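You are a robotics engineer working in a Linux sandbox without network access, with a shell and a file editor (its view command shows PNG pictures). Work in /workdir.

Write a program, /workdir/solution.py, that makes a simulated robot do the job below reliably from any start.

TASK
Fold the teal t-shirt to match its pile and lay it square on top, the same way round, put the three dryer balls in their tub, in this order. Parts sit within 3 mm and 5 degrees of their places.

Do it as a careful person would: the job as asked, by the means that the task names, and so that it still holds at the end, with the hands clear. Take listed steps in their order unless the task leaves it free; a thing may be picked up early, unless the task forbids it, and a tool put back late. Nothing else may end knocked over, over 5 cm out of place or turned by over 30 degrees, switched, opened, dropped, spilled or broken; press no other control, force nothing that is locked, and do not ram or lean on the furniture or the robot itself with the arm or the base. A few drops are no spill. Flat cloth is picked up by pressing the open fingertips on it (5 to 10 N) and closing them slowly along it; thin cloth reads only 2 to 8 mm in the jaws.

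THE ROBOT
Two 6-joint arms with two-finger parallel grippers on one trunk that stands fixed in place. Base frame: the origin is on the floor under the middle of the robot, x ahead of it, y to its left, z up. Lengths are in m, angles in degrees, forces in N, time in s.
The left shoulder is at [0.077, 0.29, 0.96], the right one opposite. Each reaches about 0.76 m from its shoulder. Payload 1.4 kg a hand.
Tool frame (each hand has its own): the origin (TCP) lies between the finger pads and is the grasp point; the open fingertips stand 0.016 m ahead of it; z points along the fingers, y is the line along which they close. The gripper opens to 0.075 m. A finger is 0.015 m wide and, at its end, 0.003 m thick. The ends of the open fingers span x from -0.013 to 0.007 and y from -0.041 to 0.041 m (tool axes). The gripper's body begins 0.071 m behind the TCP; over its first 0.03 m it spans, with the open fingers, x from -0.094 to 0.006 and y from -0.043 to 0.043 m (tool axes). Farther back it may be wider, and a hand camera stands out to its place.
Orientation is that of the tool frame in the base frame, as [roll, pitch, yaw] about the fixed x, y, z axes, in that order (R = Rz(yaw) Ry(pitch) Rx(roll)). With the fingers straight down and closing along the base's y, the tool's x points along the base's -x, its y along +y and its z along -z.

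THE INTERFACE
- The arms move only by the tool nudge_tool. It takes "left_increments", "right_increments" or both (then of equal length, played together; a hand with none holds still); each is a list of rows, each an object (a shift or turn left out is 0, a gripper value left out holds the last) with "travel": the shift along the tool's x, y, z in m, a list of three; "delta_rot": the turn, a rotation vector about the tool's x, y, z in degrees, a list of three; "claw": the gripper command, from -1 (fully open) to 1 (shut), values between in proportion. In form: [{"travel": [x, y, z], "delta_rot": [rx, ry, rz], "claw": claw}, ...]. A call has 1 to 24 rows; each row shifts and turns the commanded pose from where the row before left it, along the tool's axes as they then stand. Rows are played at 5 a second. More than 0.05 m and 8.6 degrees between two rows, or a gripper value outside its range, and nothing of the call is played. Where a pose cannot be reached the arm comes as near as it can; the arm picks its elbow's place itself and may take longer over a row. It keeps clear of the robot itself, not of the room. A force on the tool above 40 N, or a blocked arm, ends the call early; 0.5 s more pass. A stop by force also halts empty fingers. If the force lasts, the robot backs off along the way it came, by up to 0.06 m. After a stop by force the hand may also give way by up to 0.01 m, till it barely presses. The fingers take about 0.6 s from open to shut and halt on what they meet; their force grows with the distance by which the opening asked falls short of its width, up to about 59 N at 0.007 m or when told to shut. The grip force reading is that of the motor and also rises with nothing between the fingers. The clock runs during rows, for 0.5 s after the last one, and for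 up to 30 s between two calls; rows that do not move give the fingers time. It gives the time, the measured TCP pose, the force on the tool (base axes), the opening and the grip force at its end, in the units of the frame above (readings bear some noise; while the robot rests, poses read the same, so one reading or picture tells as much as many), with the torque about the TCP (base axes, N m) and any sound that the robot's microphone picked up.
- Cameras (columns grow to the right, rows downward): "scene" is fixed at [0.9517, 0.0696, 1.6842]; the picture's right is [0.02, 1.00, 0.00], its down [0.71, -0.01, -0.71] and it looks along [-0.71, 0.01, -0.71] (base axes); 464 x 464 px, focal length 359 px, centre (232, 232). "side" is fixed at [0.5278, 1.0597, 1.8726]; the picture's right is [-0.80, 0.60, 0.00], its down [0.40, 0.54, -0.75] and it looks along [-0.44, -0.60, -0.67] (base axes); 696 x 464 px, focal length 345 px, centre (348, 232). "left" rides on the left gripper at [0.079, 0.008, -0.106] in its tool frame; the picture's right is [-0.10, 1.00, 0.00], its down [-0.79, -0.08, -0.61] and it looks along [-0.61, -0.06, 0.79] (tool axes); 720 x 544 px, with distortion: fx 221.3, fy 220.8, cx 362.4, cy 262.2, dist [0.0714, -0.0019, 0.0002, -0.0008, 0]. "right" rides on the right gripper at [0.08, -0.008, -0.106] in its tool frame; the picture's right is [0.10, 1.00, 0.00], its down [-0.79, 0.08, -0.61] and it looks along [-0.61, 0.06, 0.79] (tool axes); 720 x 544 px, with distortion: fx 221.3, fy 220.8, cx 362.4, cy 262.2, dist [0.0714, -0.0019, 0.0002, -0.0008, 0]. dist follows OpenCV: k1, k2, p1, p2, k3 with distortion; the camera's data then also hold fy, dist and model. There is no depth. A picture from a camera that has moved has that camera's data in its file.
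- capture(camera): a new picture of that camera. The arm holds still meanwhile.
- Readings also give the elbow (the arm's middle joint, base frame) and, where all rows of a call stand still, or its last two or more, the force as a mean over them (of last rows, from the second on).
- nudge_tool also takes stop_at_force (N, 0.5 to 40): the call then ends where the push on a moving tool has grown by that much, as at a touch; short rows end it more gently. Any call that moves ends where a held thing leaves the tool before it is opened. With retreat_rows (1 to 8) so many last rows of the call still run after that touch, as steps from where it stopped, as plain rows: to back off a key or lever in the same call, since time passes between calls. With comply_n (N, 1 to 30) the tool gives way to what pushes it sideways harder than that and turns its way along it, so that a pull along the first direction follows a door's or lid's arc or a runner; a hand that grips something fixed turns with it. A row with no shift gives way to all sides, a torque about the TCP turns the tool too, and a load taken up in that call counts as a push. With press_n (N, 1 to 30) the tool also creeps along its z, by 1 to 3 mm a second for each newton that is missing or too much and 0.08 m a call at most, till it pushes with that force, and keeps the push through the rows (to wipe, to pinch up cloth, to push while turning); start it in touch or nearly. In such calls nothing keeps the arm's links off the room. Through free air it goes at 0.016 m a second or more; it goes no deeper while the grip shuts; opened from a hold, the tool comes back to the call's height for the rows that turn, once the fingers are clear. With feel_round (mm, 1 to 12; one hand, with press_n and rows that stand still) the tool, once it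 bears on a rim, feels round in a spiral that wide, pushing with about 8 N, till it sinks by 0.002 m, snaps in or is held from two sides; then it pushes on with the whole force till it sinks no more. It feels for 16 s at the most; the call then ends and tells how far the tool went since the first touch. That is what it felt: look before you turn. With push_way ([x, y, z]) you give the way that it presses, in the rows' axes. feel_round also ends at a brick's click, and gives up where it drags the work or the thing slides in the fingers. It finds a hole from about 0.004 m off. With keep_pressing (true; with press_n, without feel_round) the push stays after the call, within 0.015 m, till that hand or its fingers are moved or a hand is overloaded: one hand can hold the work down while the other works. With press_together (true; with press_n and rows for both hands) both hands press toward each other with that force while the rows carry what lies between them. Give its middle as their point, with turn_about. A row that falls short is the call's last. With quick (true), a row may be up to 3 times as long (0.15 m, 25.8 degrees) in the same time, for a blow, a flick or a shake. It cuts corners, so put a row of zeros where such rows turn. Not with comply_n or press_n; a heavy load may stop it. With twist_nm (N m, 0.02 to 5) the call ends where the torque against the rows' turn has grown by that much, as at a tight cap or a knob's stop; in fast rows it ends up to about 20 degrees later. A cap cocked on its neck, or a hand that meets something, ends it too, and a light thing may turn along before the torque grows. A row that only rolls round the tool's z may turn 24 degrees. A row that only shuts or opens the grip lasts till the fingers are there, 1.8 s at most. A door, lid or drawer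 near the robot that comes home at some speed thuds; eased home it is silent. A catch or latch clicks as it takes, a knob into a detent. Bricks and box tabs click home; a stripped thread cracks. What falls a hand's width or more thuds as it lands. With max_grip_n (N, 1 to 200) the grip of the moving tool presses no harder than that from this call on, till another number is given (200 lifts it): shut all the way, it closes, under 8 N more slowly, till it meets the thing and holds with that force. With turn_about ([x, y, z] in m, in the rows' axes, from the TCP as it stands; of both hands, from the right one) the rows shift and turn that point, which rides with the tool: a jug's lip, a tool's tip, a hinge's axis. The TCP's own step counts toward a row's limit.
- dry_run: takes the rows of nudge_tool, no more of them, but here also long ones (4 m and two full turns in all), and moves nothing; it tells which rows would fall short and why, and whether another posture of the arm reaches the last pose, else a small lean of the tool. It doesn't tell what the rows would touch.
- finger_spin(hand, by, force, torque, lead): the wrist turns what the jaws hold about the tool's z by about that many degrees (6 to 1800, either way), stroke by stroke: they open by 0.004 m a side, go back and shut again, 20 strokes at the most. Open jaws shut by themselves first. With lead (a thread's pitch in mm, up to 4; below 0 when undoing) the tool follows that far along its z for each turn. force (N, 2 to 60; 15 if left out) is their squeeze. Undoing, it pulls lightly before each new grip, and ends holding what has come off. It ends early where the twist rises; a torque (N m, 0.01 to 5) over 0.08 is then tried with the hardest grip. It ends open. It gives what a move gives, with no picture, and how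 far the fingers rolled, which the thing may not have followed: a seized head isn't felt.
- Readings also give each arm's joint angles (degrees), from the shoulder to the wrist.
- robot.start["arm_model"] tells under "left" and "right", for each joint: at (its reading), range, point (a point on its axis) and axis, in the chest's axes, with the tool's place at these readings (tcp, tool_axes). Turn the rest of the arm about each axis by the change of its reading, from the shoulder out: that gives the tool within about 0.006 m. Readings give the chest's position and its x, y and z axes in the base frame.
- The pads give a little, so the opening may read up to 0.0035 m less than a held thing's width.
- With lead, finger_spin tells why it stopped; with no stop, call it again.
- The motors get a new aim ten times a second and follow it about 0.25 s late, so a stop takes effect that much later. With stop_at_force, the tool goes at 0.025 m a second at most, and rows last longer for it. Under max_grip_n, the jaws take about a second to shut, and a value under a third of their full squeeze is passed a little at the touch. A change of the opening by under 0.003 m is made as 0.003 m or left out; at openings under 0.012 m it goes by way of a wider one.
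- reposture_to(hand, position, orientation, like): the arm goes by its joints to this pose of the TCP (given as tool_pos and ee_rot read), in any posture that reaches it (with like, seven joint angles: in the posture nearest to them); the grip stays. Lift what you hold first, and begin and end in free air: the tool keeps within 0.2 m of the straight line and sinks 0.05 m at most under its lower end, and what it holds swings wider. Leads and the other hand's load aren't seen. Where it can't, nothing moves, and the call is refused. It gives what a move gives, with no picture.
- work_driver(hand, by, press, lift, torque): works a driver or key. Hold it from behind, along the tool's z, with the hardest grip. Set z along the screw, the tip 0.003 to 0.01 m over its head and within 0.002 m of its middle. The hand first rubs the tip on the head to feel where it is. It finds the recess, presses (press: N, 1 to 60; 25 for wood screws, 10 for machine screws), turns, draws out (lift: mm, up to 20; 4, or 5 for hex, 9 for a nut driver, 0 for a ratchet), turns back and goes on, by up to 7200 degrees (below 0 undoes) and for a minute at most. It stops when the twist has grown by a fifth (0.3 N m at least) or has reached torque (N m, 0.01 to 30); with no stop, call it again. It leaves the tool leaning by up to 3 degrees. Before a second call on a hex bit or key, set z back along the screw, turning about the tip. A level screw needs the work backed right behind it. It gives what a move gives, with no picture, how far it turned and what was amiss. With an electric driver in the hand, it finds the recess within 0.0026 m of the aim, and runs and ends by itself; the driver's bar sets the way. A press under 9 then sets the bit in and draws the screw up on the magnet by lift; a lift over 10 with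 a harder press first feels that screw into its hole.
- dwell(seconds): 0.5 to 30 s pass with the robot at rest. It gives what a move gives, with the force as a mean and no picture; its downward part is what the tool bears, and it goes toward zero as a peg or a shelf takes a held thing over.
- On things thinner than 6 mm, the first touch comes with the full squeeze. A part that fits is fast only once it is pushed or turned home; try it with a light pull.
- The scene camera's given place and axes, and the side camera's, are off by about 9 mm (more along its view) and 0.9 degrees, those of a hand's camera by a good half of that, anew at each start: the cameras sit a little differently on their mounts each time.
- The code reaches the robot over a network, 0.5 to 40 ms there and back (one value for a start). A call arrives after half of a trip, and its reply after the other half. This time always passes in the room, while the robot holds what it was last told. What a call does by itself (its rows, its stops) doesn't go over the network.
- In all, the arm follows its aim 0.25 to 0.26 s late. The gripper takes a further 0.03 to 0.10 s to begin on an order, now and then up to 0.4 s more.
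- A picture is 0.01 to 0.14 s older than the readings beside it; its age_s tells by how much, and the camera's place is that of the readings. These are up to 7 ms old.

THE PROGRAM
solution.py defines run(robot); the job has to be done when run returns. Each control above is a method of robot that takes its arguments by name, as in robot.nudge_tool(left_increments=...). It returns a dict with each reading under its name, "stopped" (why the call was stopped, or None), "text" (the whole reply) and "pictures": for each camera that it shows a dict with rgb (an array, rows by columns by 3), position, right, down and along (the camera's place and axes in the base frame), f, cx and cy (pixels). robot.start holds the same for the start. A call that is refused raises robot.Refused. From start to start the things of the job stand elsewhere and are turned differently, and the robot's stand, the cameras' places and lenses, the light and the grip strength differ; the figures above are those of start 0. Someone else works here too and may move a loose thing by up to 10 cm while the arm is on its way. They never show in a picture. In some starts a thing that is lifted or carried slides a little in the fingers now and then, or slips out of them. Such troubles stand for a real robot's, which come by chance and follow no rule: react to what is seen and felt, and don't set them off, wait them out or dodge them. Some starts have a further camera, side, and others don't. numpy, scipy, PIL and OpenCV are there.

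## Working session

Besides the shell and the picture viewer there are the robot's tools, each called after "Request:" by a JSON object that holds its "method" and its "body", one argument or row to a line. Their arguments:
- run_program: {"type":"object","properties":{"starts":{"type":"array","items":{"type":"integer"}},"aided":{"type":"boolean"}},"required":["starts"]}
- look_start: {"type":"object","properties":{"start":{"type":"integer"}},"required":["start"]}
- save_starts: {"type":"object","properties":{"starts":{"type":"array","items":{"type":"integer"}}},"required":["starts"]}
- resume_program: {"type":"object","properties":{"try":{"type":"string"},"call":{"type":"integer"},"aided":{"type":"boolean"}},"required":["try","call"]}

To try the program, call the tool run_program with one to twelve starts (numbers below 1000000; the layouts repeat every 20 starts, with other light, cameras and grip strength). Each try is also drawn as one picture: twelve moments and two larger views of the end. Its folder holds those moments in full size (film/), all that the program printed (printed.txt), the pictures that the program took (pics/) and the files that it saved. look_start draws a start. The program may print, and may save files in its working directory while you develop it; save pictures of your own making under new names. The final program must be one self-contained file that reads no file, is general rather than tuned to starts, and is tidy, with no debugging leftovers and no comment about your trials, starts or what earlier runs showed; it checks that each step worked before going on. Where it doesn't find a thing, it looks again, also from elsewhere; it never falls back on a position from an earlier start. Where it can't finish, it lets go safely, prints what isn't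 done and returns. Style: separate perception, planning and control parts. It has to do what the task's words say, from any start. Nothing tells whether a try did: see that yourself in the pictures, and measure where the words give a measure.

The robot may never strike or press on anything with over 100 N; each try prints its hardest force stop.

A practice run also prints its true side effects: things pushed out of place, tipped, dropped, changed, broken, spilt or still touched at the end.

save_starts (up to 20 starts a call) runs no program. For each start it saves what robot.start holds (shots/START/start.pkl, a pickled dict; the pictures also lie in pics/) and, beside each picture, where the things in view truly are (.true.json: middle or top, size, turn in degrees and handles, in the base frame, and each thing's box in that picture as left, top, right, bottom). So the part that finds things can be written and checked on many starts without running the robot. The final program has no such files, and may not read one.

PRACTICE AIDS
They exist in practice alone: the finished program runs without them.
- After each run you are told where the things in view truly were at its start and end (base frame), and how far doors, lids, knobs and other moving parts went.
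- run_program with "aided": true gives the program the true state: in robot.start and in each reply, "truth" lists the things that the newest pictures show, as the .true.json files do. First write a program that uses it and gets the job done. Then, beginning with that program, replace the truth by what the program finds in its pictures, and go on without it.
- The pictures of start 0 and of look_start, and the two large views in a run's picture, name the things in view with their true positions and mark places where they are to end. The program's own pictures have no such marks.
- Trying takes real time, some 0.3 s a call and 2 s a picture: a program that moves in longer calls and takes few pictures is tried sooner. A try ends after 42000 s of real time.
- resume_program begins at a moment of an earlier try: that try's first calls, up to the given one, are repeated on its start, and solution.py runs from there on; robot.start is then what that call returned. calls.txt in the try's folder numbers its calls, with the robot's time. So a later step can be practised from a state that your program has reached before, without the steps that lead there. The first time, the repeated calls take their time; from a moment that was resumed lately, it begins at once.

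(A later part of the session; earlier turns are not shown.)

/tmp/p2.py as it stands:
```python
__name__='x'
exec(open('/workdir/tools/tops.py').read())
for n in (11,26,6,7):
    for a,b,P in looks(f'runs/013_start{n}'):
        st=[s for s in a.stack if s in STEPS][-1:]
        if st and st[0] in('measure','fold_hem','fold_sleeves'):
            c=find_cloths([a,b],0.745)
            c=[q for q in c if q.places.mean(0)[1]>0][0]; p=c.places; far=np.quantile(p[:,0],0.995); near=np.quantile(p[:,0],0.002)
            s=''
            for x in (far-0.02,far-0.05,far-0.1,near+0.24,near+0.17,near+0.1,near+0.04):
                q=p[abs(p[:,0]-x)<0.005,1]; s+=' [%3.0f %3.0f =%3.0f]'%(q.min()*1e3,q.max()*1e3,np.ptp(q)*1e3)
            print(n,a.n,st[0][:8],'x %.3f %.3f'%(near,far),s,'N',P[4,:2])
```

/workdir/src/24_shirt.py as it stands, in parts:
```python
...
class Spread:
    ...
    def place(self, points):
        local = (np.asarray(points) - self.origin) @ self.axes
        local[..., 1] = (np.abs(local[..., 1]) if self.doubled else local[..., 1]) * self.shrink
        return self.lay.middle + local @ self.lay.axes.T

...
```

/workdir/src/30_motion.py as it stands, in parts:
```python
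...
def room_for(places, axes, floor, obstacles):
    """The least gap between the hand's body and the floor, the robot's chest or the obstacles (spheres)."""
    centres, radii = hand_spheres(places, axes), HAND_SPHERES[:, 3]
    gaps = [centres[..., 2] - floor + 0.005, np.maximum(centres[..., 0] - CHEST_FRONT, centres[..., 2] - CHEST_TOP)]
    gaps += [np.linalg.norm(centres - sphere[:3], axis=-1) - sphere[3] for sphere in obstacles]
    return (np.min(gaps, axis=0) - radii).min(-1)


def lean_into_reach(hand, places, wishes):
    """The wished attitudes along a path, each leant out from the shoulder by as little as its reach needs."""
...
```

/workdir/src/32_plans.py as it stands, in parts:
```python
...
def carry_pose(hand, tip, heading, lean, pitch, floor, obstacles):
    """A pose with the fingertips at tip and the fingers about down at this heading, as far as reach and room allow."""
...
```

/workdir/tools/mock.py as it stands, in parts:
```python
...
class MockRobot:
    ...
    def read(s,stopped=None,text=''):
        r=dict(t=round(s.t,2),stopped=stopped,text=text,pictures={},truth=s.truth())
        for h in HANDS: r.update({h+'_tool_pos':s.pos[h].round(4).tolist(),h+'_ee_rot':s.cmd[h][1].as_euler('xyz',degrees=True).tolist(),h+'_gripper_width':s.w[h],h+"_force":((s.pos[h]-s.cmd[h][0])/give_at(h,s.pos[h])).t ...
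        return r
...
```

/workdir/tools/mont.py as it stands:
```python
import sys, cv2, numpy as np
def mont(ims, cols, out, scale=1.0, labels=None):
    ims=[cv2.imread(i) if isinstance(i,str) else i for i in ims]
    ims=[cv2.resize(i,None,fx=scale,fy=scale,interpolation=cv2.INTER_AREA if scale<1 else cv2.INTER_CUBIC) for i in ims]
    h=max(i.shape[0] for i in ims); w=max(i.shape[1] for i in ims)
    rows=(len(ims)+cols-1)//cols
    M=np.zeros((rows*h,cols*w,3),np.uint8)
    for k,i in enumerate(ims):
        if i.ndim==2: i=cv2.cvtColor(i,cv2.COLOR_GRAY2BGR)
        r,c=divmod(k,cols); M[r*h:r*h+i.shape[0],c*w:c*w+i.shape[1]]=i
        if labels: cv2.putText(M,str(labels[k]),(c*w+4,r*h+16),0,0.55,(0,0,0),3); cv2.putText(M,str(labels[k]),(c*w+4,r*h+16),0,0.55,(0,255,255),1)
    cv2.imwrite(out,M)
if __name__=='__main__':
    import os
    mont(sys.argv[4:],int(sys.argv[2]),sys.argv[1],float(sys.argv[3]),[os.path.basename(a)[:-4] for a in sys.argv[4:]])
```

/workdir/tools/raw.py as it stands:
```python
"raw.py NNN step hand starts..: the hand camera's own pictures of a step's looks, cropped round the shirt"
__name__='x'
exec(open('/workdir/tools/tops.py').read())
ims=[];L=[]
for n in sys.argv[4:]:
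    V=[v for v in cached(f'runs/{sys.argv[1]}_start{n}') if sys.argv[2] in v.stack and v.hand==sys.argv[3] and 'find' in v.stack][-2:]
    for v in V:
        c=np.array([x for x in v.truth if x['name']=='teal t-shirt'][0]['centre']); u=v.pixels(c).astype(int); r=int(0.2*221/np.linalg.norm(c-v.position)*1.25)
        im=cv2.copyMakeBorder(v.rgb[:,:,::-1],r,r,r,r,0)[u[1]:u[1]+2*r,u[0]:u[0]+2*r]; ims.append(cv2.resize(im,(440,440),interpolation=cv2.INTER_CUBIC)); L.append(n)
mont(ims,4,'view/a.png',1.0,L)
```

View /workdir/view/a.png

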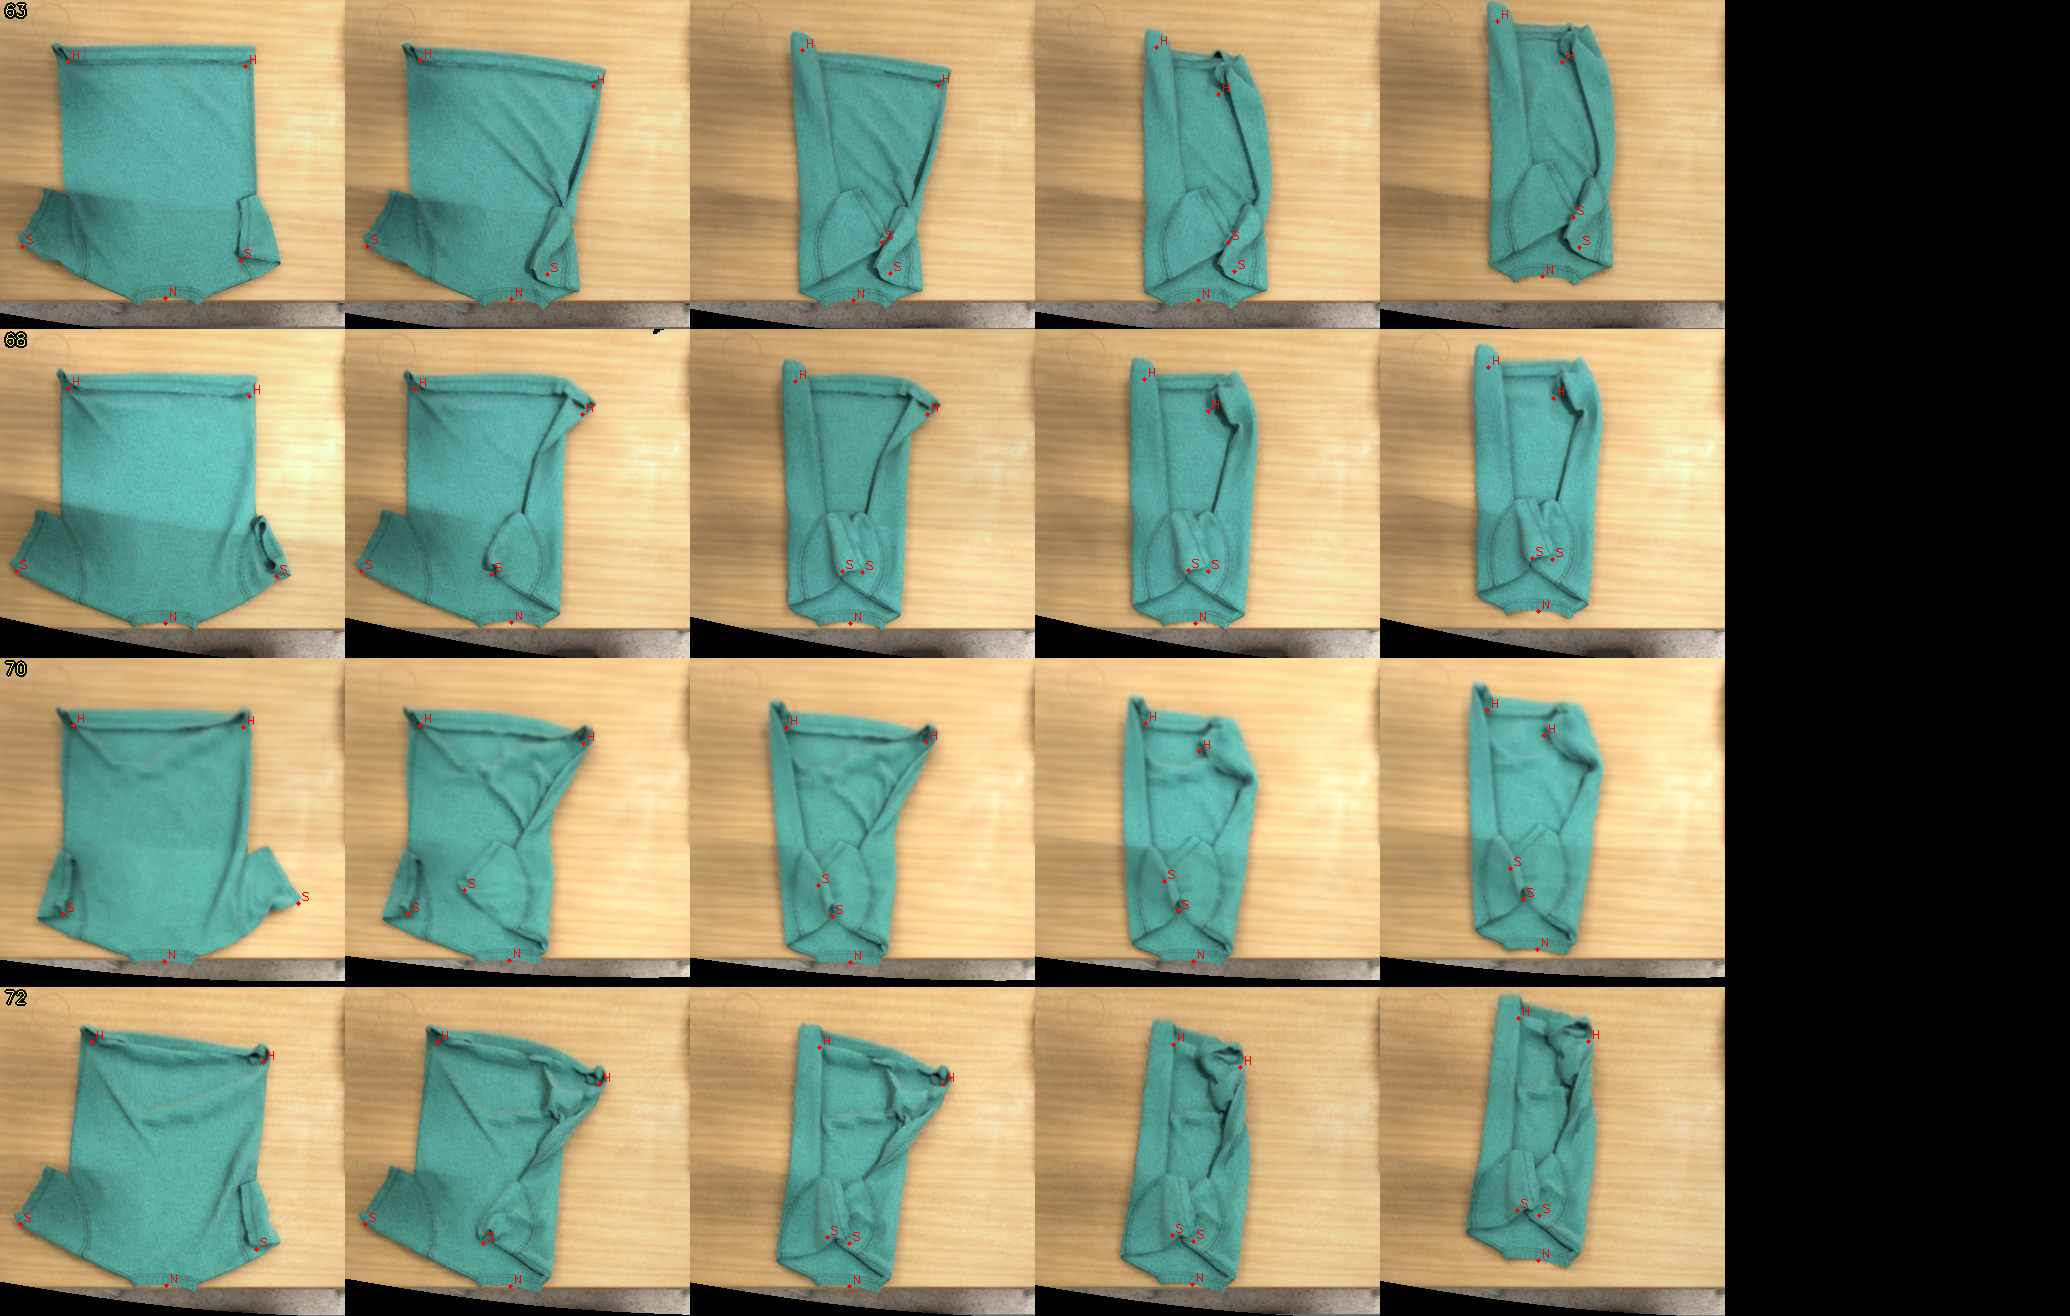

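```bash
cd /workdir; sed -i 's/u=v.pixels(c).astype(int);/u=np.clip(v.pixels(c).astype(int),0,(719,543));/; s/\]\[-2:\]/][-1:]/' tools/raw.py; python tools/raw.py 016 check_stack right 63 68 70 75 60 64 65 69 72
```

```text
(no output)
```

View /workdir/view/a.png

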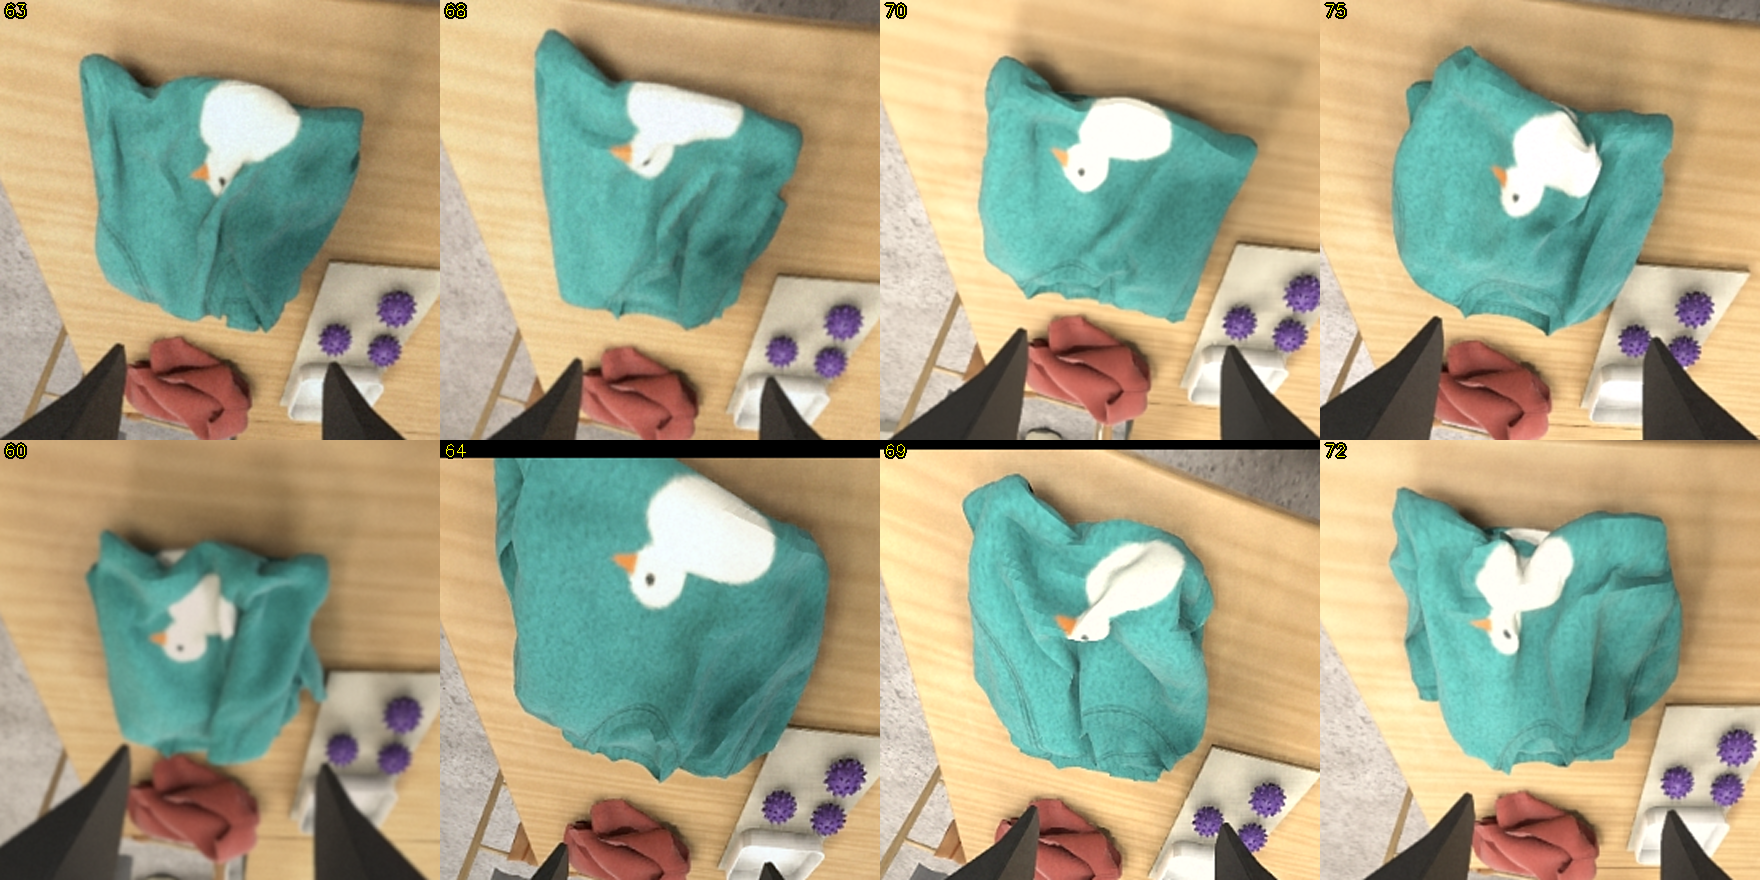

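```bash
cd /workdir; cat > /tmp/r.py <<'E'
exec(open('/workdir/tools/offline.py').read())
def show_(hand,tip,heading,lean,pitch=0,floor=0.74):
    try: place,wish=carry_pose(hand,np.array(tip),heading,lean,pitch,floor,[])
    except Trouble as t: return str(t)
    turn=lean_into_reach(hand,place[None],Rotation.concatenate([wish]))[0]; f=turn.apply([0,0,1]); j=turn.apply([0,1,0])
    return 'fwd %.0f side %.0f jawslant %.0f room %.3f'%(np.degrees(np.arctan2(f[0],-f[2])),np.degrees(np.arctan2(f[1],-f[2])),np.degrees(np.arcsin(j[2])),room_for(place,turn.as_matrix(),floor,[]))
for y in(0.11,0.18):
  for x in(0.47,0.5,0.53,0.56,0.59):
    print(x,y,[show_('right',(x,y,0.77),85,l) for l in(24,40)])
for x in(0.15,0.17,0.19):
    for h in(0.1,0.16): print(x,h,show_('left',(x,0.27,0.74+h),-85,24),show_('right',(x,0.11,0.74+h),85,24))
for y in(0.2,0.24,0.28): print('sleeve',y,show_('right',(0.32,y,0.765),0,0),show_('right',(0.32,y,0.765),0,25))
for x in (0.26,0.29,0.32): print('pile',x,show_('left',(x,-0.30,0.803),-85,24,0,0.781),show_('left',(x,-0.30,0.803),-85,24,20,0.781),show_('right',(x,-0.46,0.803),85,24,30,0.781))
E
python /tmp/r.py; cat exp/p2.py; cat tools/ed.py
```

```text
0.47 0.11 ['fwd 5 side 27 jawslant -3 room 0.088', 'fwd 4 side 40 jawslant -0 room 0.059']
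0.5 0.11 ['fwd 8 side 30 jawslant -5 room 0.081', 'fwd 4 side 40 jawslant -0 room 0.059']
0.53 0.11 ['fwd 13 side 34 jawslant -10 room 0.071', 'fwd 6 side 41 jawslant -1 room 0.055']
0.56 0.11 ['fwd 19 side 38 jawslant -14 room 0.061', 'fwd 13 side 47 jawslant -7 room 0.042']
0.59 0.11 ['fwd 25 side 42 jawslant -19 room 0.051', 'fwd 19 side 51 jawslant -12 room 0.031']
0.47 0.18 ['fwd 12 side 35 jawslant -8 room 0.069', 'fwd 6 side 41 jawslant -1 room 0.055']
0.5 0.18 ['fwd 17 side 40 jawslant -12 room 0.057', 'fwd 10 side 46 jawslant -5 room 0.043']
0.53 0.18 ['fwd 21 side 43 jawslant -15 room 0.050', 'fwd 14 side 49 jawslant -8 room 0.036']
0.56 0.18 ['fwd 28 side 47 jawslant -19 room 0.039', 'fwd 22 side 55 jawslant -13 room 0.021']
0.59 0.18 ['fwd 37 side 54 jawslant -25 room 0.023', 'fwd 37 side 52 jawslant -24 room 0.027']
0.15 0.1 fwd -19 side -15 jawslant -21 room 0.015 fwd -19 side 15 jawslant 21 room 0.015
0.15 0.16 fwd -5 side -11 jawslant -6 room 0.012 fwd -9 side 16 jawslant 9 room 0.013
0.17 0.1 fwd -11 side -25 jawslant -13 room 0.019 fwd -11 side 25 jawslant 13 room 0.019
0.17 0.16 fwd -10 side -22 jawslant -12 room 0.016 fwd -11 side 25 jawslant 13 room 0.019
0.19 0.1 fwd 2 side -24 jawslant 0 room 0.013 fwd 2 side 24 jawslant -0 room 0.013
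0.19 0.16 fwd 2 side -24 jawslant 0 room 0.013 fwd 2 side 24 jawslant -0 room 0.013
sleeve 0.2 fwd 7 side 12 jawslant 12 room 0.078 fwd 27 side 4 jawslant 4 room 0.047
sleeve 0.24 fwd 10 side 20 jawslant 20 room 0.075 fwd 31 side 11 jawslant 11 room 0.043
sleeve 0.28 fwd 14 side 28 jawslant 27 room 0.071 fwd 34 side 19 jawslant 18 room 0.039
pile 0.26 fwd 7 side -37 jawslant 3 room 0.056 fwd 17 side -37 jawslant 18 room 0.024 the right hand cannot reach [ 0.25 -0.46  0.82]
pile 0.29 fwd 9 side -39 jawslant 4 room 0.052 fwd 28 side -36 jawslant 22 room 0.021 the right hand cannot reach [ 0.28 -0.46  0.82]
pile 0.32 fwd 11 side -41 jawslant 6 room 0.048 fwd 30 side -38 jawslant 23 room 0.047 the right hand cannot reach [ 0.31 -0.46  0.82]
def run(robot):
    arms=Arms(robot); out=[]
    arms.move({h:[(LOOKOUTS[h][1][0],attitude(0,LOOKOUTS[h][1][1]))] for h in HANDS},0.7)
    arms.move({'left':[((0.3,0.42,1.0),attitude(0,10))],'right':[((0.3,0.1,1.0),attitude(40,15))]},0.7)
    for x in (0.24,0.26,0.29):
        for y in (0.22,0.265,0.31):
            try:
                P={}; bodies=[]; L=[]
                for h in HANDS:
                    tip=np.array([x,y-SIDE[h]*0.076,0.74])
                    t=rank_attitudes(h,tip,0.74,bodies,0.0,attitude(85*SIDE[h],24),most_lean=39)[0]
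                    p=tip-fingertip_offset(t.as_matrix()); bodies=hand_body(p,t); hd=heading_of(t.apply([0,1,0]))-90
                    P[h]=[(p+(0,0,0.15),t),(p-(0,0,0.02),t)]+[carry_pose(h,tip+(a,0,z),hd,24,0,0.74,[]) for a,z in ((0,0.32),(0.02,0.18),(0.15,0.09),(0.26,0.03))]
                    L.append(round(np.degrees(np.arccos(-t.apply([0,0,1])[2]))))
                out.append((x,y,L,[int(arms.can_go({h:P[h][:k] for h in HANDS})) for k in (2,3,6)]))
            except Exception as e: out.append((x,y,str(e)))
    for y in (0.265,0.28):
        for e in (0.635,0.65):
            try: out.append((y,e,arms.can_go({h:[carry_pose(h,np.array([a,y-SIDE[h]*0.165,z]),-45*SIDE[h],0,0,0.74,[]) for a,z in ((0.36,1.27),(0.187,1.25),(0.187,1.17),(e-0.04,0.81),(e,0.76))] for h in HANDS})))
            except Exception as ex: out.append((y,e,str(ex)))
    print(out)
def sub(path, old, new, count=1):
    path='/workdir/'+path; t=open(path).read(); assert old in t, (path, old[:60]); open(path,'w').write(t.replace(old,new,count))
def cut(path, start, end, new):
    path='/workdir/'+path; t=open(path).read(); i=t.index(start); j=t.index(end,i) if end else len(t); open(path,'w').write(t[:i]+new+t[j:])
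G,K,S,T,M,P,C,H,J=['src/'+n+'.py' for n in '10_geometry 20_camera 22_scene 24_shirt 30_motion 32_plans 40_control 50_handling 60_job'.split()]
```

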